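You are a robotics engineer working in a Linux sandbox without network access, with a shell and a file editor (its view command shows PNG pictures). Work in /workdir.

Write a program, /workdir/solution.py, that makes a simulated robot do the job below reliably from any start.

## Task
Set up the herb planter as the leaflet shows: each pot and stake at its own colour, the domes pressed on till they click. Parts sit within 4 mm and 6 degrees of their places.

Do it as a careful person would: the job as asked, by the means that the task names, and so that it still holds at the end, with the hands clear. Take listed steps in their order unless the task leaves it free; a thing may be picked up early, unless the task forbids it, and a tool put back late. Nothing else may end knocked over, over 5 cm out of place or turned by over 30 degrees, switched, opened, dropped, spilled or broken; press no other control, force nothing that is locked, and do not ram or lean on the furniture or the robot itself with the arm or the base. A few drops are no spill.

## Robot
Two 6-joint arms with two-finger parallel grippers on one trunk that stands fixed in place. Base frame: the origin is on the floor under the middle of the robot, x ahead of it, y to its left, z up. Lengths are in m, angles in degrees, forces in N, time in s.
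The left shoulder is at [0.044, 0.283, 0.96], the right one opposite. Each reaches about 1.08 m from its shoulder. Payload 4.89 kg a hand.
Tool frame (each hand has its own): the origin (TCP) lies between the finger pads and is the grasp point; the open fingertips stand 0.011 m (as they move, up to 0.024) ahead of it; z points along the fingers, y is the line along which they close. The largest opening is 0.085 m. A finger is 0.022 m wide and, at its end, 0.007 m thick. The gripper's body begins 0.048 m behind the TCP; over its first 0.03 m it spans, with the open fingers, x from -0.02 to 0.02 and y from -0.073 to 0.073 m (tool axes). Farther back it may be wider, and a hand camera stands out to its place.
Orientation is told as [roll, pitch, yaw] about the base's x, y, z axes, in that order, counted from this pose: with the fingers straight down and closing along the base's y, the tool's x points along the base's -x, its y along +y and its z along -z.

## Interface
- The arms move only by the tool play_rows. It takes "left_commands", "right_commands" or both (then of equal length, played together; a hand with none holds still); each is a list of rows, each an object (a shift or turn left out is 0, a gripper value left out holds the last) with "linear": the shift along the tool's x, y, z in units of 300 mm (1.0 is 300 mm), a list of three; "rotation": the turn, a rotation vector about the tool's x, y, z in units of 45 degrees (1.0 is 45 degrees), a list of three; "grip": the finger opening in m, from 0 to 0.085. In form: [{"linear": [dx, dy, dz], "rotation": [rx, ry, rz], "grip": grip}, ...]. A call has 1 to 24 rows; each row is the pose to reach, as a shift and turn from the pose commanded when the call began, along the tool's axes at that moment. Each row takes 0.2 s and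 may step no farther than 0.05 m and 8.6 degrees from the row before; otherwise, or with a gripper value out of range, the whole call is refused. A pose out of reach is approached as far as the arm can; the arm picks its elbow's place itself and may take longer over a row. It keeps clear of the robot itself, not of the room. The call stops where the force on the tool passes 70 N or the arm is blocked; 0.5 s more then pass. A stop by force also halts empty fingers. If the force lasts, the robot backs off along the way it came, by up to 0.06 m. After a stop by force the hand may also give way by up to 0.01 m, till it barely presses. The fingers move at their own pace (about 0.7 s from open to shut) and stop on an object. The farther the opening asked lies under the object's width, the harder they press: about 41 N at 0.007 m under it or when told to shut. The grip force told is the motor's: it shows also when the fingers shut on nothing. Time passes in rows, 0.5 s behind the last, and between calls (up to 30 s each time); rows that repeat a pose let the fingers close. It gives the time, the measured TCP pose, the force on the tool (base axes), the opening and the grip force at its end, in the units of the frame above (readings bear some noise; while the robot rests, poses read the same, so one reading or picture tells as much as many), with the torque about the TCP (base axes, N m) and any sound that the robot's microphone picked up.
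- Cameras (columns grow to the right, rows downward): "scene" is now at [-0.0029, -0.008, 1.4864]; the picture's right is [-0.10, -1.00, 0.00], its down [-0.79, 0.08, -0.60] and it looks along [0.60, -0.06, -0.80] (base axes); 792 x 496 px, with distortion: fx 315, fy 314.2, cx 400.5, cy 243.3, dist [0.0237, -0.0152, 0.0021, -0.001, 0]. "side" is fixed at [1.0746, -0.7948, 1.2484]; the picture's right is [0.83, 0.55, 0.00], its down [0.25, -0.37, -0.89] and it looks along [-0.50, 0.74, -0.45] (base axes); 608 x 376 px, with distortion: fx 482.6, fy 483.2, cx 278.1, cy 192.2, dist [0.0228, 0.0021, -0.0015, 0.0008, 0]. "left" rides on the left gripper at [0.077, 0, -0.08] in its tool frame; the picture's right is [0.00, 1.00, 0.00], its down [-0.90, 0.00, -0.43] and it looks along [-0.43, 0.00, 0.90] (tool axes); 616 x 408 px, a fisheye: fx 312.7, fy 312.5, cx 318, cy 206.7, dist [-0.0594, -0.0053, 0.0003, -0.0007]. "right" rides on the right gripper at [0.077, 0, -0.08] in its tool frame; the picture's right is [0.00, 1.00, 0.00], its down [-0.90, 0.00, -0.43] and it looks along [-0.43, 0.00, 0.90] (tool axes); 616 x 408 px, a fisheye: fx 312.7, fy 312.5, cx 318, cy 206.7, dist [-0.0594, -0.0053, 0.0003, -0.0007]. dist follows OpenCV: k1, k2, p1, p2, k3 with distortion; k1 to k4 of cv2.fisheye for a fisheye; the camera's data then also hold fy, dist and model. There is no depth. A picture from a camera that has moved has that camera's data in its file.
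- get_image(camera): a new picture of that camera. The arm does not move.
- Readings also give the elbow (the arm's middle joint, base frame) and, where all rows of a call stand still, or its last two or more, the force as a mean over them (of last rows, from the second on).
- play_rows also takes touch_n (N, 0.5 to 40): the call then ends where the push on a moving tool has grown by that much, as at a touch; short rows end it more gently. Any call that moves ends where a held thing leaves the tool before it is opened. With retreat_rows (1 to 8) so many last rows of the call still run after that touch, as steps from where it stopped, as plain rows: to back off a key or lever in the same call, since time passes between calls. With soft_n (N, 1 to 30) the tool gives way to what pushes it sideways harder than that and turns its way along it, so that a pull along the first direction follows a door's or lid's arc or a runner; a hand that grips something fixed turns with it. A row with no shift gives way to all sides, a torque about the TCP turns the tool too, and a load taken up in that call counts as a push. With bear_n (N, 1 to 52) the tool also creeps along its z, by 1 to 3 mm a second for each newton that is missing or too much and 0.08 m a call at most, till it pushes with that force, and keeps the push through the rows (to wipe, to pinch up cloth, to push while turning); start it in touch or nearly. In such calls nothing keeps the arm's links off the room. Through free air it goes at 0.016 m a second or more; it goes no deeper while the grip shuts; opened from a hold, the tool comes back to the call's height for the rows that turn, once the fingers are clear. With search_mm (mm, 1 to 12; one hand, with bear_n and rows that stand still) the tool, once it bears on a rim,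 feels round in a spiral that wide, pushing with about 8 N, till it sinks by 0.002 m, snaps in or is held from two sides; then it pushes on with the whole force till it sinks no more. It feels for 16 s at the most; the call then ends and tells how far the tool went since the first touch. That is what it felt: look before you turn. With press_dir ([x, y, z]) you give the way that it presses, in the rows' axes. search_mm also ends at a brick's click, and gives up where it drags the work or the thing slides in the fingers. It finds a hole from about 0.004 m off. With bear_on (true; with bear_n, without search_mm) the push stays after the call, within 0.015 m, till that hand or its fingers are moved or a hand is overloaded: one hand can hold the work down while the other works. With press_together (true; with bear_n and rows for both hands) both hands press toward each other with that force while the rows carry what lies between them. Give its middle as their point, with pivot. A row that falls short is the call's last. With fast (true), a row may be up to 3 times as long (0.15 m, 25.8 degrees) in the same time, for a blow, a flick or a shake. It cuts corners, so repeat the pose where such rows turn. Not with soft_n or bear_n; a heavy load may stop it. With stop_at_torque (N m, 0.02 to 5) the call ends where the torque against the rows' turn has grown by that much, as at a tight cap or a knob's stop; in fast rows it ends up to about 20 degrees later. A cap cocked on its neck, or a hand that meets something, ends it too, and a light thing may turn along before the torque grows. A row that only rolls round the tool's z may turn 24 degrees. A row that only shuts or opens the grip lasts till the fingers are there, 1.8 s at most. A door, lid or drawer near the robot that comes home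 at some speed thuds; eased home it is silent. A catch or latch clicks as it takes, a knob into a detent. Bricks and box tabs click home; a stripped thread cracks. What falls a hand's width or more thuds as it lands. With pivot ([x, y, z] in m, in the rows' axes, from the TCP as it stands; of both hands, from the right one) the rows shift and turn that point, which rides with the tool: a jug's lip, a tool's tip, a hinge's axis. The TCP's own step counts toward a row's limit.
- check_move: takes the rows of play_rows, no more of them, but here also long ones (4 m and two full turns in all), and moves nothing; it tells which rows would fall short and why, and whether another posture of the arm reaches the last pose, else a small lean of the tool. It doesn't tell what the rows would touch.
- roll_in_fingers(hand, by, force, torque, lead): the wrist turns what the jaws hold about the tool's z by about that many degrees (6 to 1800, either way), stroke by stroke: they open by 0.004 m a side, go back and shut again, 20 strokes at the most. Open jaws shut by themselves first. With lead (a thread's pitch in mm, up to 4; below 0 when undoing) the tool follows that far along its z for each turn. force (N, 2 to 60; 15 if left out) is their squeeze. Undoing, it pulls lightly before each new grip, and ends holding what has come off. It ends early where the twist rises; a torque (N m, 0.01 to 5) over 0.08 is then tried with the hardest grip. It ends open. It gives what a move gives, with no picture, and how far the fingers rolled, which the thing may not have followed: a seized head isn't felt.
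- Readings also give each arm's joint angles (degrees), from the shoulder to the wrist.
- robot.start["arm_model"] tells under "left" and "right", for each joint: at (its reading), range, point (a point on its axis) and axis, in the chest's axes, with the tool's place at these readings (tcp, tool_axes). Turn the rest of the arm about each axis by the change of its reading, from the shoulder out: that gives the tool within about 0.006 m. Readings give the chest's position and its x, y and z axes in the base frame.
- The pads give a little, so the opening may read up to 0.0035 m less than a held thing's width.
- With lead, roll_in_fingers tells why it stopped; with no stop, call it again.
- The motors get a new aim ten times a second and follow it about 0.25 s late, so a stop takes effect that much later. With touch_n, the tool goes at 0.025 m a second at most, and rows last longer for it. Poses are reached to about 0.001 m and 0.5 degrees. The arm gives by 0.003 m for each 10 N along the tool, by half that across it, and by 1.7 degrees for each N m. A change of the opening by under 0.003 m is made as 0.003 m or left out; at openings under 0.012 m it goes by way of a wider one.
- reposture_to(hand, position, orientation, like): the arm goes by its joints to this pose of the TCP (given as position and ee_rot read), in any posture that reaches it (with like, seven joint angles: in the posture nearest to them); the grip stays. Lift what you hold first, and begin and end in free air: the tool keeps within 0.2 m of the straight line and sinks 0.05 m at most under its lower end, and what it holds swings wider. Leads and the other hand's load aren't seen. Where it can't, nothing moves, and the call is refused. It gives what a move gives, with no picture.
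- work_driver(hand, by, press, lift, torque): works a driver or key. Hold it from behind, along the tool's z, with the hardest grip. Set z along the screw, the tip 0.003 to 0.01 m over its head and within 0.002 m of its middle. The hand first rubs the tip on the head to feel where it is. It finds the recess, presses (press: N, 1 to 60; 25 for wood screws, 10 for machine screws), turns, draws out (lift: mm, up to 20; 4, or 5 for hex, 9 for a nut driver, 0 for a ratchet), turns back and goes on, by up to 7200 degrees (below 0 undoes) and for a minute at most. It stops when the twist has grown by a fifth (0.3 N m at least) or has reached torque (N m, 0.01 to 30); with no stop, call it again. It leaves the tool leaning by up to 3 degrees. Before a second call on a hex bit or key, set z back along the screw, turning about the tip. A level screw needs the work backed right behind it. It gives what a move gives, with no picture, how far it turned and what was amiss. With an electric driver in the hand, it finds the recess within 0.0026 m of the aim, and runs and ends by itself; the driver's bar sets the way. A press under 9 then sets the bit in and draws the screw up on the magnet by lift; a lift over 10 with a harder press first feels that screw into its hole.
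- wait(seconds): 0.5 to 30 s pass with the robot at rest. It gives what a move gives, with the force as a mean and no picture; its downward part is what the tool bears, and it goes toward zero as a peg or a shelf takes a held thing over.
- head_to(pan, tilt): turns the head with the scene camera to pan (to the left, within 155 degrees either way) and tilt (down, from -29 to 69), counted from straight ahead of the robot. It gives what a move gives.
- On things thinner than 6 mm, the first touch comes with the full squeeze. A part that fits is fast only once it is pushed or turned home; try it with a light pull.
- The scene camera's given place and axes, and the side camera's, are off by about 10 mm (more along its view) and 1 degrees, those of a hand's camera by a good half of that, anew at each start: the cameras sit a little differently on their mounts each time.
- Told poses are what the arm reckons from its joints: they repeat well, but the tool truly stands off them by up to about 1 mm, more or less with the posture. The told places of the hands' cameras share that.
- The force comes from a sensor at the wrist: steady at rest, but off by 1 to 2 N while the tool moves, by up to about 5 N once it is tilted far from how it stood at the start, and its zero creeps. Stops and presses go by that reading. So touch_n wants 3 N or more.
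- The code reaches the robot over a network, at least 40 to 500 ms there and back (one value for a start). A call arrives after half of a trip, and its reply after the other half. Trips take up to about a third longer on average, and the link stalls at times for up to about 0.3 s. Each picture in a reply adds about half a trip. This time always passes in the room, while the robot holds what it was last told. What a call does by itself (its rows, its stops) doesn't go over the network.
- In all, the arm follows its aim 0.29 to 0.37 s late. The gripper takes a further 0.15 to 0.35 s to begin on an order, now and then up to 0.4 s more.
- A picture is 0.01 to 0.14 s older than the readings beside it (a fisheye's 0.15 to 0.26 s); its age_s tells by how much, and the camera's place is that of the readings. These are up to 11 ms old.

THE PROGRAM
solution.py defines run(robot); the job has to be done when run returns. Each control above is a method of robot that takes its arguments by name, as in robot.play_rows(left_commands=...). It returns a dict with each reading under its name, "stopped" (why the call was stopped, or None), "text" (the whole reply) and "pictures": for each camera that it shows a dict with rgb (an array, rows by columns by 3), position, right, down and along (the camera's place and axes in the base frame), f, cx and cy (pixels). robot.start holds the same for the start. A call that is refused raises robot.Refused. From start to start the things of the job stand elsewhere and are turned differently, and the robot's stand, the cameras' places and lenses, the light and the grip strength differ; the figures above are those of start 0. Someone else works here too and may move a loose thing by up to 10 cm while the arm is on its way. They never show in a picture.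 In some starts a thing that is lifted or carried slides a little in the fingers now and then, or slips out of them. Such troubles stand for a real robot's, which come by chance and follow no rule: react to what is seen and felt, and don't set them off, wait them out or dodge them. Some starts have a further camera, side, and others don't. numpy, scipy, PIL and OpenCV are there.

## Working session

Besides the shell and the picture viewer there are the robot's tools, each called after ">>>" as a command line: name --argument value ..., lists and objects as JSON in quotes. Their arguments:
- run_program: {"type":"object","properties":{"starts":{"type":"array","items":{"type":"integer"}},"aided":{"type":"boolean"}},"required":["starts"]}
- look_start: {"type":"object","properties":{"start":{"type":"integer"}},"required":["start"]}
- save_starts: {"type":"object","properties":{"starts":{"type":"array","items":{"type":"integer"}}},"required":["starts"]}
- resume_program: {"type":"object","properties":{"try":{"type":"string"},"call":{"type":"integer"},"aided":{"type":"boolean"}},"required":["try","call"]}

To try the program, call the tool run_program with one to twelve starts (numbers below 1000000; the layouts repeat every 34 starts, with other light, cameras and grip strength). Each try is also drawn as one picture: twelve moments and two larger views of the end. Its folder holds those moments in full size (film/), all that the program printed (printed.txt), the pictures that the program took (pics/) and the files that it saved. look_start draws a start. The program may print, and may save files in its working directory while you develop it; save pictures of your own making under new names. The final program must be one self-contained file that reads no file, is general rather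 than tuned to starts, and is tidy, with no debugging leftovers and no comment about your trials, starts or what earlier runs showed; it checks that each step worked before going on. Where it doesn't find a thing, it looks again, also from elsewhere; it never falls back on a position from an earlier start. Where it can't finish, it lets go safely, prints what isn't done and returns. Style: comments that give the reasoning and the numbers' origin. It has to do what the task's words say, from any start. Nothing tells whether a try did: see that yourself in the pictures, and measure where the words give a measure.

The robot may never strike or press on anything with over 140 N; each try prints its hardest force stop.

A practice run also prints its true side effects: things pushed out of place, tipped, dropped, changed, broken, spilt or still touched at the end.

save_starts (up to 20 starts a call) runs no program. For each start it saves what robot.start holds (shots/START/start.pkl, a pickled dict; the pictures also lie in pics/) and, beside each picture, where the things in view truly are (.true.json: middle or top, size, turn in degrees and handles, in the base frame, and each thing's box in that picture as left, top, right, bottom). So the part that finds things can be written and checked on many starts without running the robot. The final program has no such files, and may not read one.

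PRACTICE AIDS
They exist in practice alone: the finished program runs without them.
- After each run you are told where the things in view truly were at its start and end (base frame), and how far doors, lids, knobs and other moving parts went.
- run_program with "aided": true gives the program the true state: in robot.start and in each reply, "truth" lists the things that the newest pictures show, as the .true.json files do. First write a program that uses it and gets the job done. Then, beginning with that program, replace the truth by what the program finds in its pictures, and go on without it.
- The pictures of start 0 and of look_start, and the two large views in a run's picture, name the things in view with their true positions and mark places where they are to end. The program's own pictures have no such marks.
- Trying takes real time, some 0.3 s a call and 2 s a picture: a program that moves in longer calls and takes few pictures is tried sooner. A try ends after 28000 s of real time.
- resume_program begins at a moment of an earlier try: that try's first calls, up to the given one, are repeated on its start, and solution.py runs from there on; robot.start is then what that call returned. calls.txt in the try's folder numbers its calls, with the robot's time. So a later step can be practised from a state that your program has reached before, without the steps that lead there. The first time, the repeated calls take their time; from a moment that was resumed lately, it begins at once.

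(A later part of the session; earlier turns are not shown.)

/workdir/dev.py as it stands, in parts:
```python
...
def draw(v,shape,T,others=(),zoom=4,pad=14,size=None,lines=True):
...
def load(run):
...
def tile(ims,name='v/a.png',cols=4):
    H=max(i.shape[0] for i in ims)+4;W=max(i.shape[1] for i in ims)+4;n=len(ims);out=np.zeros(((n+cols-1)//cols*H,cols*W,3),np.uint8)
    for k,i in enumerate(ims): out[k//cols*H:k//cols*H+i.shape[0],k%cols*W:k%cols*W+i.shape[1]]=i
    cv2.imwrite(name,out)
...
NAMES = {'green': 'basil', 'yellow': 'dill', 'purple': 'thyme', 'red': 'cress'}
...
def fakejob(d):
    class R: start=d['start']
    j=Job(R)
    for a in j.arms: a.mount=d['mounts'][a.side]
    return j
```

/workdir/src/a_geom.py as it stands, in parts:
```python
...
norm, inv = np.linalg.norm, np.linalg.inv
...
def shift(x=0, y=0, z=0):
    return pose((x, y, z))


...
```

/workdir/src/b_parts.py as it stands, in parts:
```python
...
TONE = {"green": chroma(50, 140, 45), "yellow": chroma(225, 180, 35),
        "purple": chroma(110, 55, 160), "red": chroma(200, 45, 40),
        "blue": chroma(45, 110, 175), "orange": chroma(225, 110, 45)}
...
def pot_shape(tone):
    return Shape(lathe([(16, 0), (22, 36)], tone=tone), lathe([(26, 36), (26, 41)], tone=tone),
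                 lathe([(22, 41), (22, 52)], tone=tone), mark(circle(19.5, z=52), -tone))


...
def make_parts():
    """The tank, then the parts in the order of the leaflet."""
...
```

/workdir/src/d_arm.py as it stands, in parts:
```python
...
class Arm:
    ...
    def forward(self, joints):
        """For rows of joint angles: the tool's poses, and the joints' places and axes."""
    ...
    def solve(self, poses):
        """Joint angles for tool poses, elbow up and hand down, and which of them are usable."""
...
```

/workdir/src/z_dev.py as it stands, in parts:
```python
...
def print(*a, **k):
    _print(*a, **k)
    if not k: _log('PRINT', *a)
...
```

```bash
cd /workdir && echo "=== 9"; grep -v candidate runs/017_start9/log.txt | cut -c1-200 | head -50; for s in 13; do echo "=== $s"; grep -v candidate runs/017_start$s/log.txt | grep -v " base \|peck " | cut -c1-190 | head -70; done
```

```text
=== 9
[13 24s p2] CHECK left hand would fall short: row 6, 7, 8 (row 6: joint 6 at its end (1 is at the shoulder); short by 0.003 m and 77.0 degrees; another posture of the arm reaches the last pose)
[14 24s p2] CHECK left hand would fall short: row 6, 7, 8 (row 6: joint 6 at its end (1 is at the shoulder); short by 0.002 m and 75.0 degrees; another posture of the arm reaches the last pose)
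[18 30s p3] CHECK left hand would fall short: row 5, 6, 7, 8, 9 (row 5: joint 6 at its end (1 is at the shoulder); short by 0.003 m and 162.0 degrees; another posture of the arm reaches the last pose)
[19 30s p3] CHECK left hand would fall short: row 6, 7, 8, 9, 10 (row 6: joint 6 at its end (1 is at the shoulder); short by 0.005 m and 144.0 degrees; another posture of the arm reaches the last pose
[33 53s p7] calibrated deck [  0.0   0.0 767.9] t0.0 y-0.0 q0.72 [78 68 71 76 65 71 76 69] [ 4.0  7.2 -0.6][-0.1 -0.0  0.4] ERR[ 1.4 -0.0 -1.1] t0 y-0
[53 88s p12] CHECK right hand would fall short: row 6, 7 (row 6: joint 6 at its end (1 is at the shoulder); short by 0.002 m and 138.0 degrees; another posture of the arm reaches the last pose)
[54 88s p12] CHECK right hand would fall short: row 5, 6 (row 5: joint 6 at its end (1 is at the shoulder); short by 0.003 m and 143.0 degrees; another posture of the arm reaches the last pose)
[65 113s p15] calibrated deck [ -2.3   1.0 768.0] t0.0 y0.0 q0.75 [76 74 73 77 76 70 76 72] [-1.2  2.4  8.4][-0.1 -0.2 -0.1] ERR[-1.0  1.0 -1.0] t0 y-0
[65 113s p15] found tank [ -2.8 134.3 813.2] t0.3 y-0.1 q0.50 [46 56 48]  
[91 167s p23] found green pot [-227.0   90.5  753.4] t0.9 y0.4 q0.38 [33 45 36]  ERR[-0.3  0.5  2.4] t0 y-66
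[91 167s p23] found yellow pot [-316.6   -5.5  751.4] t3.5 y0.7 q0.57 [57]  ERR[-0.8  0.7  0.3] t0 y114
[91 167s p23] found purple pot [-327.3   87.3  752.0] t1.5 y0.5 q0.40 [62 20 26]  ERR[0.9 0.1 1.0] t0 y-123
[91 167s p23] found red pot [-227.2  -38.3  753.5] t1.9 y0.8 q0.52 [70 21]  ERR[-0.2 -0.4  2.5] t0 y-4
[91 167s p23] found dome for the green pot [235.4   6.7 750.4] t4.1 y-1.8 q0.46 [51 32 48]  ERR[ 0.4  2.0 -0.2] t0 y107
[91 167s p23] found dome for the yellow pot [301.4  84.9 750.7] t4.2 y-0.0 q0.43 [42 42 45]  ERR[-1.0  2.0  0.1] t0 y-0
[91 167s p23] found dome for the purple pot [222.4  82.8 750.1] t1.0 y-2.5 q0.43 [33 54 38]  ERR[ 1.4  0.8 -0.4] t0 y-0
[91 167s p23] found dome for the red pot [362.5 -52.0 746.4] t3.1 y2.6 q0.40 [49 26]  ERR[-2.0  0.7  0.8] t13 y59
[91 167s p23] found green stake [-260.2  263.0  751.1] t0.3 y-0.1 q0.48 [56 57 28]  ERR[ 1.0 -0.1  0.1] t0 y-0
[91 167s p23] found yellow stake [-261.8  167.9  751.4] t0.8 y-0.1 q0.68 [69 67 66]  ERR[-0.5  0.3  0.4] t0 y-0
[91 167s p23] found purple stake [-261.1  310.2  752.6] t0.1 y0.2 q0.44 [47 35 50]  ERR[-0.0 -1.0  1.6] t0 y-0
[91 167s p23] found red stake [-261.4  214.4  752.2] t0.4 y-0.4 q0.67 [59 71 69]  ERR[-0.3 -0.7  1.2] t0 y-0
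[91 167s p23] found gauge [221.5 181.7 750.0] t0.3 y0.3 q0.43 [70 62  7]  ERR[ 0.7  0.1 -0.5] t0 y-0
[91 167s p23] found mast [295.6 332.1 764.0] t90.1 y-0.0 q0.61 [71 68 28]  ERR[ 1.8  0.3 -2.2] t90 y-0
[91 167s p23] found lamp [ 14.1 260.3 750.4] t0.9 y-177.9 q0.59 [66 58 43]  ERR[ 1.1 -1.1 -0.1] t0 y-178
[91 167s p23] plan deck cost 3.6 left [ -2.3   3.0 795.5] r[-0.0  0.0 90.0] -> [ -2.7 134.4 845.7] r[ 0.0 -0.0 90.0]
[94 202s p24] hover deck [ -2.3   0.9 767.8] t0.1 y-0.0 q0.61 [20 72 77 73]  ERR[-0.9  0.9 -1.2] t0 y-0
[124 241s p34] PRINT the deck isn't to be found
[124 241s p34] plan mast cost 17.7 left [295.5 280.4 777.3] r[-35.0  35.0  85.0] -> [ -2.6 182.8 930.8] r[ 35.0 -35.0  85.0]
[127 262s p34] TEXT ['the left forearm leant on something, up to 41 N', 'hardest press of base, trunk or arm so far: 47 N']
[127 262s p34] PRINT the left hand didn't arrive (None)
[127 262s p34] trouble mast
[128 263s p34] TEXT ['the left forearm leant on something, up to 41 N', 'hardest press of base, trunk or arm so far: 47 N']
[129 265s p34] TEXT ['the left forearm leant on something, up to 38 N', 'hardest press of base, trunk or arm so far: 47 N']
[131 267s p34] TEXT ['left hand out of reach, approached as far as the arm can: row 4 (row 4: joint 3 at its end (1 is at the shoulder); short by 0.036 m and 0.0 degrees)', 'hardest press of base, tru
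[131 267s p34] PRINT the left hand didn't arrive (out of reach)
[131 267s p34] trouble mast
[132 268s p34] TEXT ['hardest press of base, trunk or arm so far: 47 N']
[133 269s p34] TEXT ['left hand out of reach, approached as far as the arm can: row 1 (row 1: joint 3 at its end (1 is at the shoulder); short by 0.007 m and 0.0 degrees)', 'hardest press of base, tru
[134 269s p34] CHECK left hand would fall short: row 1, 2, 3 (row 1: joint 3 at its end (1 is at the shoulder); short by 0.05 m and 0.0 degrees; another posture of the arm reaches the last pose)
[135 269s p34] CHECK left hand would fall short: row 1, 2 (row 1: joint 3 at its end (1 is at the shoulder); short by 0.05 m and 0.0 degrees; another posture of the arm reaches the last pose)
[136 269s p34] CHECK left hand would fall short: row 1, 2, 3 (row 1: joint 3 at its end (1 is at the shoulder); short by 0.05 m and 0.0 degrees; another posture of the arm reaches the last pose)
[137 269s p34] CHECK left hand would fall short: row 1, 2 (row 1: joint 3 at its end (1 is at the shoulder); short by 0.05 m and 0.0 degrees; another posture of the arm reaches the last pose)
[138 269s p34] CHECK left hand would fall short: row 1, 2, 3 (row 1: joint 3 at its end (1 is at the shoulder); short by 0.05 m and 0.0 degrees; another posture of the arm reaches the last pose)
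[139 269s p34] CHECK left hand would fall short: row 1, 2, 3 (row 1: joint 3 at its end (1 is at the shoulder); short by 0.05 m and 0.0 degrees; another posture of the arm reaches the last pose)
[140 269s p34] CHECK left hand would fall short: row 1, 2, 3 (row 1: joint 3 at its end (1 is at the shoulder); short by 0.05 m and 0.0 degrees; another posture of the arm reaches the last pose)
[141 269s p34] CHECK left hand would fall short: row 1, 2, 3 (row 1: joint 3 at its end (1 is at the shoulder); short by 0.05 m and 0.0 degrees; another posture of the arm reaches the last pose)
[142 269s p34] CHECK left hand would fall short: row 1, 2, 3 (row 1: joint 3 at its end (1 is at the shoulder); short by 0.05 m and 0.0 degrees; another posture of the arm reaches the last pose)
[143 269s p34] CHECK left hand would fall short: row 1, 2, 3 (row 1: joint 3 at its end (1 is at the shoulder); short by 0.05 m and 0.0 degrees; another posture of the arm reaches the last pose)
[144 269s p34] CHECK left hand would fall short: row 1, 2, 3 (row 1: joint 3 at its end (1 is at the shoulder); short by 0.05 m and 0.0 degrees; another posture of the arm reaches the last pose)
[145 269s p34] CHECK left hand would fall short: row 1, 2, 3 (row 1: joint 3 at its end (1 is at the shoulder); short by 0.05 m and 0.0 degrees; another posture of the arm reaches the last pose)
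=== 13
[13 23s p2] CHECK left hand would fall short: row 6, 7, 8 (row 6: joint 6 at its end (1 is at the shoulder); short by 0.003 m and 70.0 degrees; another posture of the arm reaches the last po
[14 23s p2] CHECK left hand would fall short: row 6, 7, 8 (row 6: joint 6 at its end (1 is at the shoulder); short by 0.002 m and 69.0 degrees; another posture of the arm reaches the last po
[19 30s p3] CHECK left hand would fall short: row 6, 7, 8, 9, 10 (row 6: joint 6 at its end (1 is at the shoulder); short by 0.005 m and 146.0 degrees; another posture of the arm reaches the
[33 54s p7] calibrated deck [  0.0   0.0 768.4] t0.0 y-0.0 q0.69 [72 65 66 73 68 71 71 62] [ 0.0  0.6 -3.8][-0.1  0.7 -0.4] ERR[-0.8  0.3 -0.6] t0 y-1
[63 109s p15] calibrated deck [  0.5  -0.5 768.6] t0.0 y-0.5 q0.75 [76 74 71 77 76 77 76 71] [-2.7 -2.7  5.5][-0.1 -0.3 -0.3] ERR[-0.4 -0.2 -0.4] t0 y-1
[63 109s p15] found tank [  1.1 133.4 813.2] t0.2 y-0.6 q0.52 [25 50 56]  
[90 158s p23] found green pot [-233.8   50.9  752.9] t1.5 y-0.3 q0.39 [29 44 42]  ERR[-0.6  1.1  1.9] t0 y-119
[90 158s p23] found yellow pot [-325.8   15.4  751.1] t1.5 y-0.5 q0.77 [76]  ERR[-0.3  0.2  0.1] t0 y-23
[90 158s p23] found purple pot [-325.5  145.6  751.6] t2.4 y-0.3 q0.45 [69 24 30]  ERR[-0.5 -0.6  0.6] t0 y103
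[90 158s p23] found red pot [-220.0  -33.8  751.2] t1.7 y-1.1 q0.45 [18 67 34]  ERR[0.3 1.6 0.2] t0 y-132
[90 158s p23] found dome for the green pot [238.2 -51.2 751.9] t5.3 y0.2 q0.49 [53 52 28]  ERR[ 0.7 -0.1  1.3] t0 y172
[90 158s p23] found dome for the yellow pot [319.6  87.1 750.4] t3.2 y0.1 q0.45 [49 49 31]  ERR[ 1.6  0.4 -0.2] t0 y90
[90 158s p23] found dome for the purple pot [222.8  80.2 750.9] t1.4 y-0.8 q0.42 [43 45 31]  ERR[-0.3  0.3  0.4] t0 y-1
[90 158s p23] found dome for the red pot [357.7  -4.5 749.2] t10.8 y-0.5 q0.40 [20 53 49]  ERR[-0.9  2.7  3.3] t15 y-102
[90 158s p23] found green stake [-258.0  265.3  751.2] t0.1 y0.6 q0.42 [62 11 51]  ERR[-1.4  0.0  0.2] t0 y-1
[90 158s p23] found yellow stake [-259.1  170.0  751.3] t0.6 y0.9 q0.56 [72 34 64]  ERR[-1.5  0.4  0.3] t0 y-1
[90 158s p23] found purple stake [-258.1  312.7  751.8] t0.1 y0.9 q0.42 [50 29 45]  ERR[-2.0 -0.6  0.8] t0 y-1
[90 158s p23] found red stake [-257.9  217.6  750.8] t0.1 y-0.0 q0.73 [71 74]  ERR[-0.9  0.2 -0.2] t0 y-1
[90 158s p23] found gauge [223.3 178.5 750.1] t0.4 y-1.2 q0.49 [70  8 63]  ERR[-1.1 -0.9 -0.4] t0 y-1
[90 158s p23] found mast [296.9 328.1 765.8] t90.1 y-0.1 q0.72 [69 67 81]  ERR[-1.4 -0.7 -0.3] t90 y-1
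[90 158s p23] found lamp [  2.0 319.6 750.7] t0.8 y-0.2 q0.53 [65 43 50]  ERR[-1.7  0.8 -0.7] t0 y-1
[90 158s p23] plan deck cost 3.4 left [  0.5   1.5 796.1] r[ 0.0  0.0 89.0] -> [  1.6 134.0 844.8] r[ 0.0 -0.0 89.0]
[93 193s p24] hover deck [  0.3  -0.4 768.8] t0.1 y-0.4 q0.67 [51 73 72 71]  ERR[-0.5 -0.1 -0.2] t0 y-1
[97 200s p24] gripped deck [  0.5   1.6 796.2] r[-0.0 -0.0 90.0] F [-1.3  0.0  2.7] op 12.0 []
[100 205s p24] MOVED pot deck [  1.0  -0.0 773.0] -> [  1.0 132.0 847.0] t0 y-1
[100 205s p25] held deck [  0.8 131.8 842.8] t0.4 y0.0 q0.55 [55] slide[-0.1  0.0 -0.1][-0.4  0.2 -0.5] q0.55/0.56 ERR[-0.4  0.0 -0.2] t0 y-1
[105 213s p25] MOVED pot deck [  1.0 132.0 847.0] -> [  2.0 132.0 821.0] t0 y-1
[105 213s p26] check deck [  1.6 132.4 816.6] t0.3 y0.0 q0.81 [80] off[ 0.5 -0.1 -0.6][-0.4  0.2  0.0] ERR[-0.5  0.7 -0.4] t0 y-1
[105 213s p26] plan green pot cost 6.6 left [-232.8   49.5  817.0] r[ 1.0  1.0 -0.0] -> [-106.3  140.4  845.0] r[-0.0  0.0 20.0]
[108 219s p27] hover green pot [-234.6   49.8  752.6] t1.5 y0.1 q0.46 [64 42 41 25]  ERR[-1.1  0.4  1.6] t0 y-119
[112 226s p27] gripped green pot [-233.2   49.3  816.6] r[1.0 1.0 0.0] F [ 0.4 -0.2 -0.3] op 43.5 []
[115 230s p27] MOVED basil seedling pot [-233.0   49.0  786.0] -> [-106.0  141.0  864.0] t2 y-100
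[115 230s p28] held green pot [-106.9  140.7  830.4] t0.6 y19.8 q0.38 [38] slide[ 0.1  0.5 -0.1][-0.0  0.3 -0.0] q0.38/0.37 ERR[-0.9  0.3  1.4] t2 y-100
[123 243s p28] MOVED basil seedling pot [-106.0  141.0  864.0] -> [-105.0  141.0  816.0] t0 y-100
[123 243s p29] check green pot [-106.8  140.4  782.3] t1.3 y19.9 q0.37 [36] off[-0.9 -0.3  1.4][-0.3  1.0 -0.1] ERR[-1.2 -0.0  1.3] t0 y-100
[123 243s p29] plan yellow pot cost 9.8 left [-319.9   16.9  817.2] r[-1.0 16.0 -1.0] -> [-38.2 143.6 846.7] r[-4.0 15.0 30.0]
[126 246s p30] hover yellow pot [-326.7   15.6  751.8] t1.8 y-0.8 q0.75 [74 74]  ERR[-0.6  0.1  0.8] t0 y-23
[130 253s p30] gripped yellow pot [-319.6   16.6  817.1] r[-0.0 17.0 -1.0] F [0.1 0.3 0.0] op 44.1 []
[133 259s p30] MOVED dill seedling pot [-325.0   16.0  786.0] -> [-42.0 141.0 865.0] t1 y7
[133 259s p31] held yellow pot [-42.6 141.7 830.8] t0.3 y29.7 q0.59 [59] slide[-0.1  0.5 -0.4][-0.1  0.1  0.0] q0.59/0.59 ERR[-0.7  0.6  0.8] t1 y7
[139 268s p31] MOVED dill seedling pot [-42.0 141.0 865.0] -> [-43.0 141.0 816.0] t0 y8
[139 268s p32] check yellow pot [-43.6 141.1 780.2] t1.0 y29.7 q0.20 [20] off[-0.4  0.0 -0.4][-0.4  0.6 -0.2] ERR[-0.3  0.3 -0.8] t0 y8
[139 268s p32] plan purple pot cost 10.6 left [-318.7  149.5  817.5] r[-5.0 17.0 30.0] -> [ 52.1 142.1 846.5] r[-2.0 15.0 10.0]
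[142 272s p33] hover purple pot [-325.7  146.3  750.6] t2.5 y-0.2 q0.47 [65 54 25 26]  ERR[-0.6  0.0 -0.4] t0 y103
[146 279s p33] gripped purple pot [-318.4  150.0  816.2] r[-4.0 17.0 30.0] F [0.3 0.4 0.3] op 43.5 []
[149 285s p33] MOVED thyme seedling pot [-324.0  147.0  786.0] -> [ 47.0 141.0 867.0] t2 y83
[149 285s p34] held purple pot [ 46.7 141.0 831.2] t0.5 y9.8 q0.53 [53] slide[ 0.6  0.4 -0.2][-0.1  0.0  0.0] q0.53/0.54 ERR[-0.4 -0.0 -0.8] t2 y83
[155 295s p34] MOVED thyme seedling pot [ 47.0 141.0 867.0] -> [ 47.0 140.0 816.0] t0 y83
[155 295s p35] check purple pot [ 46.1 140.1 780.4] t1.2 y9.8 q0.09 [9] off[-0.9  0.2 -0.2][ 0.0  1.0 -0.0] ERR[-0.4 -0.1 -0.6] t0 y83
[155 295s p35] PRINT the purple pot doesn't sit right
[187 327s p45] PRINT the purple pot isn't to be found
[187 327s p45] plan red pot cost 3.5 left [-218.6  -35.1  815.3] r[  1.0   1.0 -11.0] -> [110.2 139.9 844.4] r[-0.0  0.0 10.0]
[190 332s p46] hover red pot [-221.2  -34.5  752.0] t1.9 y-0.8 q0.49 [72 47 39 18]  ERR[-0.9  0.7  1.0] t0 y-132
[194 340s p46] gripped red pot [-219.6  -37.0  816.4] r[  1.0   2.0 -11.0] F [-0.2  0.4  0.2] op 43.5 []
[197 345s p46] MOVED cress seedling pot [-220.0  -36.0  786.0] -> [111.0 141.0 864.0] t2 y-111
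[197 345s p47] held red pot [110.0 140.2 830.5] t0.6 y9.7 q0.53 [52] slide[ 0.1  0.4 -0.2][ 0.0  0.3 -0.0] q0.53/0.50 ERR[-0.9 -0.3  1.5] t2 y-111
[205 358s p47] MOVED cress seedling pot [111.0 141.0 864.0] -> [111.0 139.0 816.0] t0 y-111
[205 358s p48] check red pot [109.6 139.1 782.4] t1.6 y9.8 q0.48 [47] off[-0.7 -0.0  1.9][ 0.1  1.4 -0.0] ERR[-0.7  0.5  1.4] t0 y-111
[205 358s p48] plan dome for the green pot cost 2.7 left [234.9 -52.0 787.8] r[  2.0  -5.0 -10.0] -> [-105.5  139.9  858.3] r[-0.0  0.0 20.0]
[208 362s p49] hover dome for the green pot [236.3 -52.2 750.8] t2.1 y0.8 q0.46 [49 47 48 32]  ERR[ 0.2 -0.2  0.3] t0 y172
[212 370s p49] gripped dome for the green pot [235.5 -51.2 787.3] r[-1.0 -2.0 -9.0] F [-1.6 -0.1  2.4] op 50.1 []
[215 376s p49] MOVED basil seedling pot [-105.0  141.0  816.0] -> [-119.0  148.0  837.0] t40 y-103
[215 376s p49] MOVED clear dome [235.0 -52.0 774.0] -> [-107.0  139.0  886.0] t1 y-159
[215 376s p50] held dome for the green pot [-105.7  138.8  862.9] t0.3 y19.9 q0.19 [18] slide[-0.5 -0.0 -0.4][-0.0 -0.4  0.0] q0.19/0.17 ERR[ 0.9 -0.0  0.4] t1 y-159
[218 380s p50] pinned dome for the green pot [-104.8  139.3  855.2] t0.7 y19.9 q0.22 [22] high 7.6 ERR[-2.3 -2.5 -3.3] t6 y-153
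[279 443s p50] MOVED basil seedling pot [-119.0  148.0  837.0] -> [-118.0  144.0  836.0] t46 y-96
[279 443s p50] MOVED clear dome [-107.0  139.0  886.0] -> [-102.0  144.0  913.0] t10 y-155
[279 443s p51] held dome for the green pot [-102.1  143.6  868.4] t3.8 y20.2 q0.20 [20] slide[-1.5  0.1  3.0][-0.0 -4.1 -0.0] q0.08/0.20 ERR[ -1.9  -0.7 -21.2] t10 y-155
[281 446s p51] pinned dome for the green pot [-101.8  143.7  864.2] t2.1 y20.2 q0.18 [17] high 4.2 ERR[1.1 2.6 5.6] t14 y-155
[341 508s p51] MOVED clear dome [-102.0  144.0  913.0] -> [-104.0  138.0  915.0] t15 y-155
```

```bash
cd /workdir && ls runs/017_start0/film runs/017_start9/film | head -70; sed -n 280,292p runs/017_start0/calls.txt | cut -c1-260; sed -n 122,130p runs/017_start9/calls.txt | cut -c1-260; cat dev.py mont.py
```

```text
runs/017_start0/film:
00_0s.png
01_48s.png
02_88s.png
03_140s.png
04_232s.png
05_326s.png
06_505s.png
07_700s.png
08_910s.png
09_1063s.png
10_1240s.png
11_1370s.png

runs/017_start9/film:
00_0s.png
01_19s.png
02_30s.png
03_52s.png
04_76s.png
05_95s.png
06_128s.png
07_148s.png
08_197s.png
09_235s.png
10_268s.png
11_291s.png
280 480.0 s check_move
281 485.4 s play_rows
282 485.6 s get_image
283 486.1 s check_move
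284 489.0 s play_rows
285 490.0 s play_rows
286 491.6 s play_rows
287 493.2 s check_move
288 495.1 s play_rows
289 496.1 s play_rows
290 497.7 s play_rows
291 498.0 s check_move
292 499.0 s play_rows
122 238.6 s check_move
123 240.8 s play_rows
124 240.9 s get_image
125 254.1 s check_move
126 259.6 s play_rows
127 261.8 s play_rows
128 263.2 s play_rows
129 264.8 s play_rows
130 265.1 s check_move
import glob,pickle,json,time,os
src=''.join(open(f).read() for f in sorted(glob.glob('/workdir/src/[a-y]_*.py')))
exec(compile(src,'sol','exec'))
from mont import mont
np.set_printoptions(suppress=True,precision=2,linewidth=170)
class FA:
    def __init__(s,m=None): s.mount=np.eye(4) if m is None else m
def draw(v,shape,T,others=(),zoom=4,pad=14,size=None,lines=True):
    b,pl=outline(v,shape,T,others); c=v.project(apply(T,shape.points))
    ok=v.inside(c); c=c[ok] if ok.any() else np.array([[300,200.]])
    lo=np.maximum(c.min(0)-pad,0).astype(int); hi=np.minimum(c.max(0)+pad,v.rgb.shape[1::-1]).astype(int)
    if size: zoom=size/max(hi-lo)
    im=cv2.resize(v.rgb[lo[1]:hi[1],lo[0]:hi[0],::-1].clip(0,255).astype(np.uint8),None,fx=zoom,fy=zoom,interpolation=cv2.INTER_CUBIC)
    if lines:
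        for m,a,q in zip(b[:,0],b[:,1],pl):
            p=((v.project(apply(T,[m-a*.2,m+a*.2]))-lo+.5)*zoom-.5)*16
            cv2.line(im,tuple(p[0].astype(int)),tuple(p[1].astype(int)),(255,255,0) if q else (255,0,255),1,cv2.LINE_AA,4)
    return im
K2=shift(575,-125,0)@turn(Z,-45)
def show(T,K=K2):
    L=inv(K)@T; return f'{L[:3,3]} r{rotvec(L)}'
A2={'left':FA(),'right':FA()}
def L(n,run='005_start2',h=None,op=85):
    d=pickle.load(open(f'runs/{run}/{n}.pkl','rb'))
    h=h or ('right' if n[:4] in('calR','gaug','mast','dome') else 'left')
    v=View(d['pic'],A2[h],op); v.name=n; return v
if os.path.exists('/workdir/m2.pkl'):
    for h,m in pickle.load(open('/workdir/m2.pkl','rb')).items(): A2[h].mount=m

def load(run):
    d=pickle.load(open(f'/workdir/runs/{run}/dev.pkl','rb'))
    d['arms']={h:FA(m) for h,m in d['mounts'].items()}
    class VS:
        def __getitem__(s,i):
            if isinstance(i,(list,range,tuple)): return [s[k] for k in i]
            sh=d['shots'][i]; p=dict(sh['pic']); p['rgb']=cv2.imread(f'/workdir/runs/{run}/'+sh['file'])[...,::-1]
            v=View(p,d['arms'].get(sh['camera']),sh.get('opening',85)); v.index=i; v.tool=sh.get('tool'); return v
    d['v']=VS()
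    return d
def tile(ims,name='v/a.png',cols=4):
    H=max(i.shape[0] for i in ims)+4;W=max(i.shape[1] for i in ims)+4;n=len(ims);out=np.zeros(((n+cols-1)//cols*H,cols*W,3),np.uint8)
    for k,i in enumerate(ims): out[k//cols*H:k//cols*H+i.shape[0],k%cols*W:k%cols*W+i.shape[1]]=i
    cv2.imwrite(name,out)
def truths(d):
    T={}
    for sh in d['shots'][:22]:
        for t in sh['truth'] or []: T[(t['name'],tuple(t['centre']))]=t
    return list(T.values())
NAMES = {'green': 'basil', 'yellow': 'dill', 'purple': 'thyme', 'red': 'cress'}
def terr(part,T,tr,K):
    n=part.name.split()
    key = 'clear dome' if n[0] == 'dome' else {'deck': 'pot deck', 'gauge': 'water gauge', 'mast': 'lamp mast', 'lamp': 'grow lamp', 'tank': 'none'}.get(n[0]) or NAMES[n[0]] + (' seedling pot' if n[1] == 'pot' else ' stake')
    c = apply(T, {'pot': (0, 0, 35), 'deck': (0, 0, 4)}.get(n[-1] if n[0] != 'dome' else '', part.shape.centre))
    m=[x for x in tr if x['name']==key]
    if not m: return np.zeros(3),None
    x=min(m,key=lambda x:norm(np.multiply(x['centre'],1e3)-c))
    return K[:3,:3].T@(c-np.multiply(x['centre'],1e3)),x
def fakejob(d):
    class R: start=d['start']
    j=Job(R)
    for a in j.arms: a.mount=d['mounts'][a.side]
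    return j
import sys, cv2, numpy as np
def mont(files, cols, out, scale=1.0):
    ims=[cv2.imread(f) if isinstance(f,str) else f for f in files]
    ims=[cv2.resize(i,None,fx=scale,fy=scale,interpolation=cv2.INTER_AREA if scale<1 else cv2.INTER_CUBIC) for i in ims]
    h=max(i.shape[0] for i in ims); w=max(i.shape[1] for i in ims)
    rows=(len(ims)+cols-1)//cols
    M=np.zeros((rows*h,cols*w,3),np.uint8)
    for k,i in enumerate(ims):
        M[(k//cols)*h:(k//cols)*h+i.shape[0],(k%cols)*w:(k%cols)*w+i.shape[1]]=i
    cv2.imwrite(out,M)
if __name__=='__main__':
    mont(sys.argv[4:],int(sys.argv[2]),sys.argv[1],float(sys.argv[3]))
```

View /workdir/runs/017_start9/film.png

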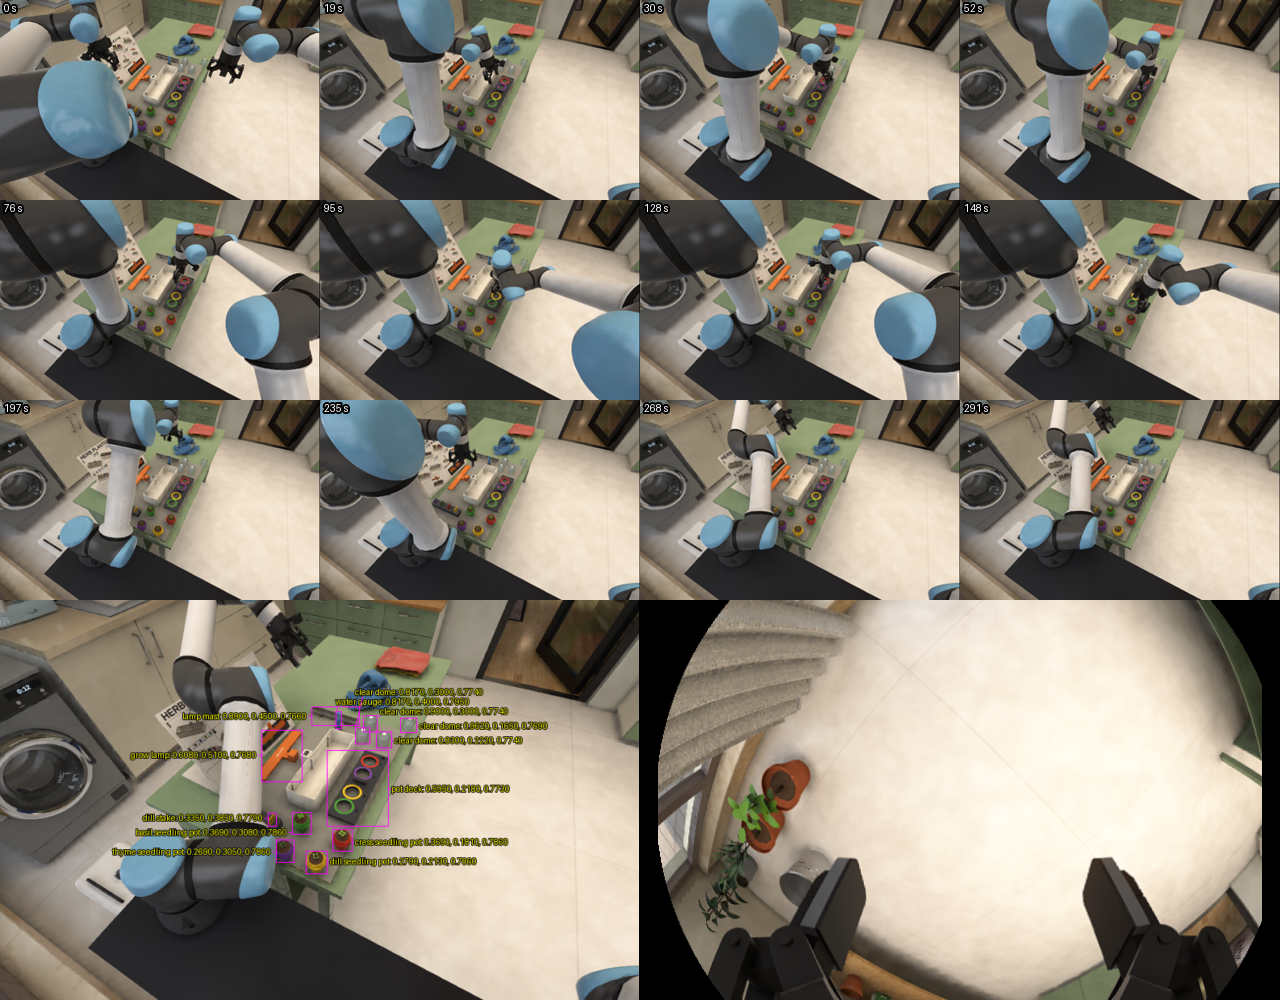

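```bash
cd /workdir && python mont.py v/a.png 2 0.8 runs/017_start0/film/06_505s.png runs/017_start0/film/07_700s.png && python - <<'E'
from dev import *
d=load('017_start0'); j=fakejob(d)
a=j.arms[0]
print(a.pivots, a.axes, a.limits, a.zero, a.rest)
for i in (59,60,61,62,63,73,74,75):
    sh=d['shots'][i]; T=sh['tool']; arm=[x for x in j.arms if x.side==sh['camera']][0]
    q,ok=arm.solve([T]); _,pl,_=arm.forward(q)
    print(i,sh['camera'],T[:3,3],q[0],ok); print(pl[0].round())
E
```

```text
[[  59.98  419.99  960.1 ]
 [  43.76  282.99  960.1 ]
 [ 176.08  399.16 1368.5 ]
 [ 557.97  353.89 1292.6 ]
 [ 543.05  227.69 1292.6 ]
 [ 642.34  215.97 1192.6 ]] [[ 0.    0.   -1.  ]
 [ 0.12  0.99  0.  ]
 [ 0.12  0.99  0.  ]
 [-0.12 -0.99  0.  ]
 [ 0.99 -0.12  0.  ]
 [ 0.    0.    1.  ]] [[-170.  170.]
 [ -95.  112.]
 [   2.  164.]
 [ -66.  273.]
 [-170.  170.]
 [-175.  175.]] [  6.76  16.08  85.09 101.17  90.     6.8 ] [[  -1.     -0.      0.    642.34]
 [  -0.      1.      0.    215.97]
 [   0.      0.     -1.   1050.5 ]
 [   0.      0.      0.      1.  ]]
59 right [601.4 -40.  947.2] [ 23.46  26.14  86.73 112.79  90.21  -6.75] [ True]
[[  60. -420.  960.]
 [   5. -293.  960.]
 [ 229. -339. 1342.]
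 [ 560. -195. 1189.]
 [ 510.  -79. 1189.]
 [ 601.  -39. 1089.]]
60 left [371.9 243.2 850. ] [  2.75  -6.91 147.01 144.88  83.46   3.28] [ True]
[[  60.  420.  960.]
 [  53.  282.  960.]
 [   9.  415. 1382.]
 [ 260.  403. 1081.]
 [ 254.  276. 1081.]
 [ 361.  260.  991.]]
61 left [315.9 283.3 946.9] [  0.41 -29.28 140.44 110.96  89.8    0.32] [ True]
[[  60.  420.  960.]
 [  59.  282.  960.]
 [-148.  414. 1331.]
 [ 218.  412. 1189.]
 [ 217.  285. 1189.]
 [ 316.  284. 1089.]]
62 left [413.8 187.9 946.4] [ 14.86  -5.36 125.24 120.19  90.1   -0.03] [ True]
[[  60.  420.  960.]
 [  25.  287.  960.]
 [  20.  423. 1383.]
 [ 348.  336. 1188.]
 [ 316.  213. 1188.]
 [ 413.  188. 1088.]]
63 left [424.1  14.3 846. ] [ 35.59  20.04 114.49 136.2   93.79  -4.11] [ True]
[[  60.  420.  960.]
 [ -20.  308.  960.]
 [ 174.  330. 1359.]
 [ 402.  167. 1085.]
 [ 328.   64. 1085.]
 [ 415.    9.  988.]]
73 right [ 853.1 -263.8  948.8] [  1.84  37.72  75.65 133.75  90.77   1.82] [ True]
[[  60. -420.  960.]
 [  55. -282.  960.]
 [ 319. -405. 1296.]
 [ 679. -393. 1141.]
 [ 675. -266. 1141.]
 [ 804. -263. 1082.]]
74 left [286.6 167.2 844.6] [ 29.85   0.01 136.78 126.15  96.54   0.36] [ True]
[[  60.  420.  960.]
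 [  -9.  300.  960.]
 [  57.  414. 1385.]
 [ 289.  280. 1099.]
 [ 226.  170. 1099.]
 [ 301.  140.  983.]]
75 right [ 697.7 -301.5  847.1] [ -0.89  31.58  94.73 125.71  91.3   -0.4 ] [ True]
[[  60. -420.  960.]
 [  62. -282.  960.]
 [ 282. -416. 1322.]
 [ 598. -421. 1090.]
 [ 600. -294. 1090.]
 [ 699. -298.  989.]]
```

View /workdir/v/a.png

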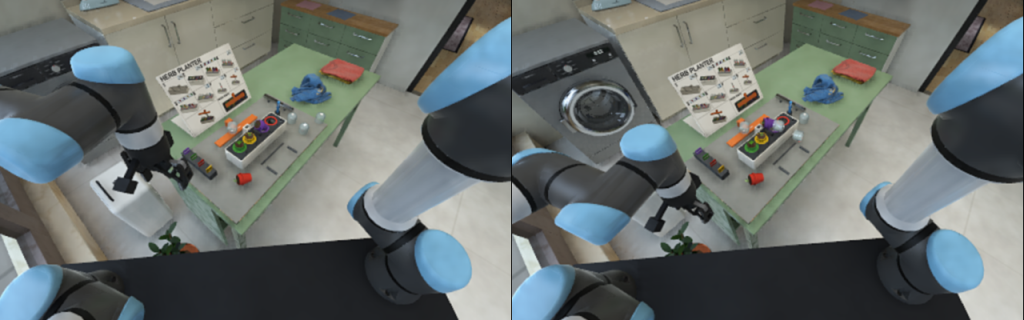

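```bash
cd /workdir && python - <<'E'
from dev import *
d=load('017_start0')
print([t for t in d['shots'][56]['truth'] if 'cress seed' in t['name'] or 'thyme seed' in t['name']])
E
python mont.py v/a.png 3 0.85 runs/017_start9/s024.png runs/017_start13/s035.png runs/017_start13/s050.png runs/017_start0/s046.png runs/017_start0/s058.png runs/017_start0/s035.png
```

```text
[{'name': 'thyme seedling pot', 'centre': [0.683, -0.099, 0.836], 'size': [0.052, 0.052, 0.07], 'yaw': -89.0, 'tilt': 48, 'foot_top_z': [0.786, 0.886]}, {'name': 'cress seedling pot', 'centre': [0.429, 0.01, 0.776], 'size': [0.052, 0.052, 0.07], 'yaw': -11.0, 'tilt': 76, 'foot_top_z': [0.734, 0.818]}]
```

View /workdir/v/a.png

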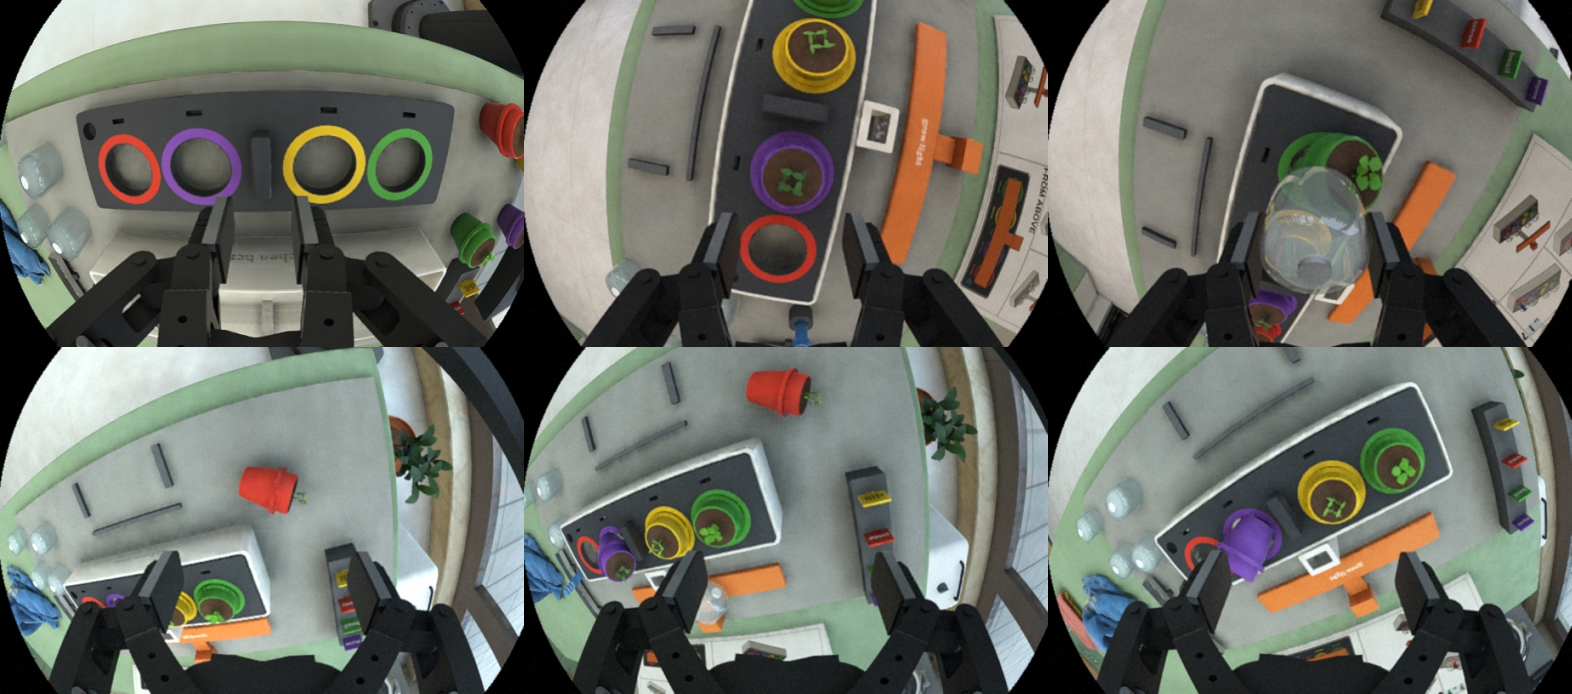

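```bash
cd /workdir && grep -h END runs/017_start*/log.txt | cut -c1-1200; cat > t12.py <<'E'
from dev import *
ims=[]
for run,shots in (('017_start0',(27,30,33,45,46,28,29)),('017_start13',(30,35))):
    d=load(run); P=make_parts()
    for i in shots:
        v=d['v'][i]; sh=d['shots'][i]
        ts=[t for t in sh['truth'] if 'seedling' in t['name'] and t['tilt']<3]
        t=min(ts,key=lambda t:norm(np.multiply(t['centre'],1e3)-sh['tool'][:3,3]))
        col=[k for k,n in NAMES.items() if n in t['name']][0]
        T=shift(*np.multiply(t['centre'],1e3))@shift(z=-35)
        ims.append(draw(v,pot_shape(TONE[col]),T,size=380))
tile(ims,cols=4)
E
python t12.py
```

```text
[927 1370s p143] END [('pot deck', [2, 132, 821], 0), ('basil seedling pot', [-105, 140, 816], 0), ('basil stake', [-106, 100, 815], 0), ('dill seedling pot', [-42, 140, 816], 0), ('dill stake', [-43, 99, 815], 0), ('thyme seedling pot', [30, 166, 841], 71), ('thyme stake', [35, 104, 818], 90), ('cress seedling pot', [-199, 43, 776], 76), ('cress stake', [110, 99, 815], 0), ('water gauge', [143, 104, 806], 0), ('lamp mast', [268, 225, 763], 87), ('grow lamp', [2, 288, 768], 0), ('clear dome', [237, 97, 774], 0), ('clear dome', [110, 140, 831], 147), ('clear dome', [-29, 263, 789], 90), ('clear dome', [111, 51, 777], 90)]
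[1111 1590s p197] END [('pot deck', [-59, 145, 821], 0), ('basil seedling pot', [-167, 161, 816], 0), ('basil stake', [-83, 123, 826], 76), ('dill seedling pot', [-105, 157, 816], 0), ('dill stake', [-258, 167, 779], 0), ('thyme seedling pot', [-3, 157, 837], 53), ('thyme stake', [-29, 68, 752], 90), ('cress seedling pot', [50, 145, 816], 0), ('cress stake', [161, 58, 752], 90), ('water gauge', [144, 104, 795], 0), ('lamp mast', [19, 289, 763], 88), ('grow lamp', [-16, 130, 847], 157), ('clear dome', [50, 146, 844], 0), ('clear dome', [-46, 11, 777], 90), ('clear dome', [-167, 69, 777], 90), ('clear dome', [177, 122, 774], 180)]
[1625 2014s p193] END [('pot deck', [-19, 149, 821], 0), ('basil seedling pot', [-168, 23, 776], 76), ('basil stake', [-124, 85, 818], 90), ('dill seedling pot', [-65, 155, 816], 0), ('dill stake', [-50, 35, 760], 103), ('thyme seedling pot', [26, 158, 816], 0), ('thyme stake', [46, 98, 779], 0), ('cress seedling pot', [88, 164, 816], 0), ('cress stake', [108, 101, 779], 7), ('water gauge', [172, 85, 760], 87), ('lamp mast', [142, 12, 763], 87), ('grow lamp', [4, 288, 768], 0), ('clear dome', [-460, -419, 71], 90), ('clear dome', [176, 145, 774], 180), ('clear dome', [-12, 72, 774], 180), ('clear dome', [-70, 220, 776], 168)]
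[1899 2869s p182] END [('pot deck', [-8, 142, 821], 0), ('basil seedling pot', [-116, 143, 816], 0), ('basil stake', [-93, 108, 818], 90), ('dill seedling pot', [-53, 147, 816], 0), ('dill stake', [-19, 118, 831], 90), ('thyme seedling pot', [37, 152, 816], 0), ('thyme stake', [61, 118, 821], 85), ('cress seedling pot', [99, 156, 816], 0), ('cress stake', [113, 100, 818], 90), ('water gauge', [40, 37, 766], 90), ('lamp mast', [131, 260, 770], 90), ('grow lamp', [-2, 289, 768], 0), ('clear dome', [-53, 147, 845], 0), ('clear dome', [-129, 220, 776], 160), ('clear dome', [124, 71, 778], 129), ('clear dome', [224, 25, 774], 0)]
[1259 1839s p184] END [('pot deck', [-62, 145, 821], 0), ('basil seedling pot', [-168, 163, 816], 0), ('basil stake', [-93, 16, 756], 84), ('dill seedling pot', [-106, 157, 816], 0), ('dill stake', [-51, 62, 784], 62), ('thyme seedling pot', [-17, 149, 816], 0), ('thyme stake', [35, 49, 760], 90), ('cress seedling pot', [48, 143, 816], 0), ('cress stake', [166, 90, 779], 180), ('water gauge', [142, 103, 795], 0), ('lamp mast', [-109, 285, 758], 90), ('grow lamp', [11, 193, 836], 126), ('clear dome', [169, 138, 774], 180), ('clear dome', [48, 143, 845], 0), ('clear dome', [-144, 40, 774], 180), ('clear dome', [-52, 60, 775], 165)]
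[184 290s p34] END [('pot deck', [-1, 0, 773], 0), ('basil seedling pot', [-227, 90, 786], 0), ('basil stake', [-261, 263, 779], 0), ('dill seedling pot', [-317, -5, 786], 0), ('dill stake', [-261, 167, 779], 0), ('thyme seedling pot', [-327, 87, 786], 0), ('thyme stake', [-261, 311, 779], 0), ('cress seedling pot', [-227, -37, 786], 0), ('cress stake', [-261, 215, 779], 0), ('water gauge', [221, 182, 795], 0), ('lamp mast', [294, 232, 766], 90), ('grow lamp', [12, 292, 768], 0), ('clear dome', [221, 82, 774], 0), ('clear dome', [366, -53, 769], 13), ('clear dome', [304, 82, 774], 0), ('clear dome', [234, 4, 774], 0)]
```

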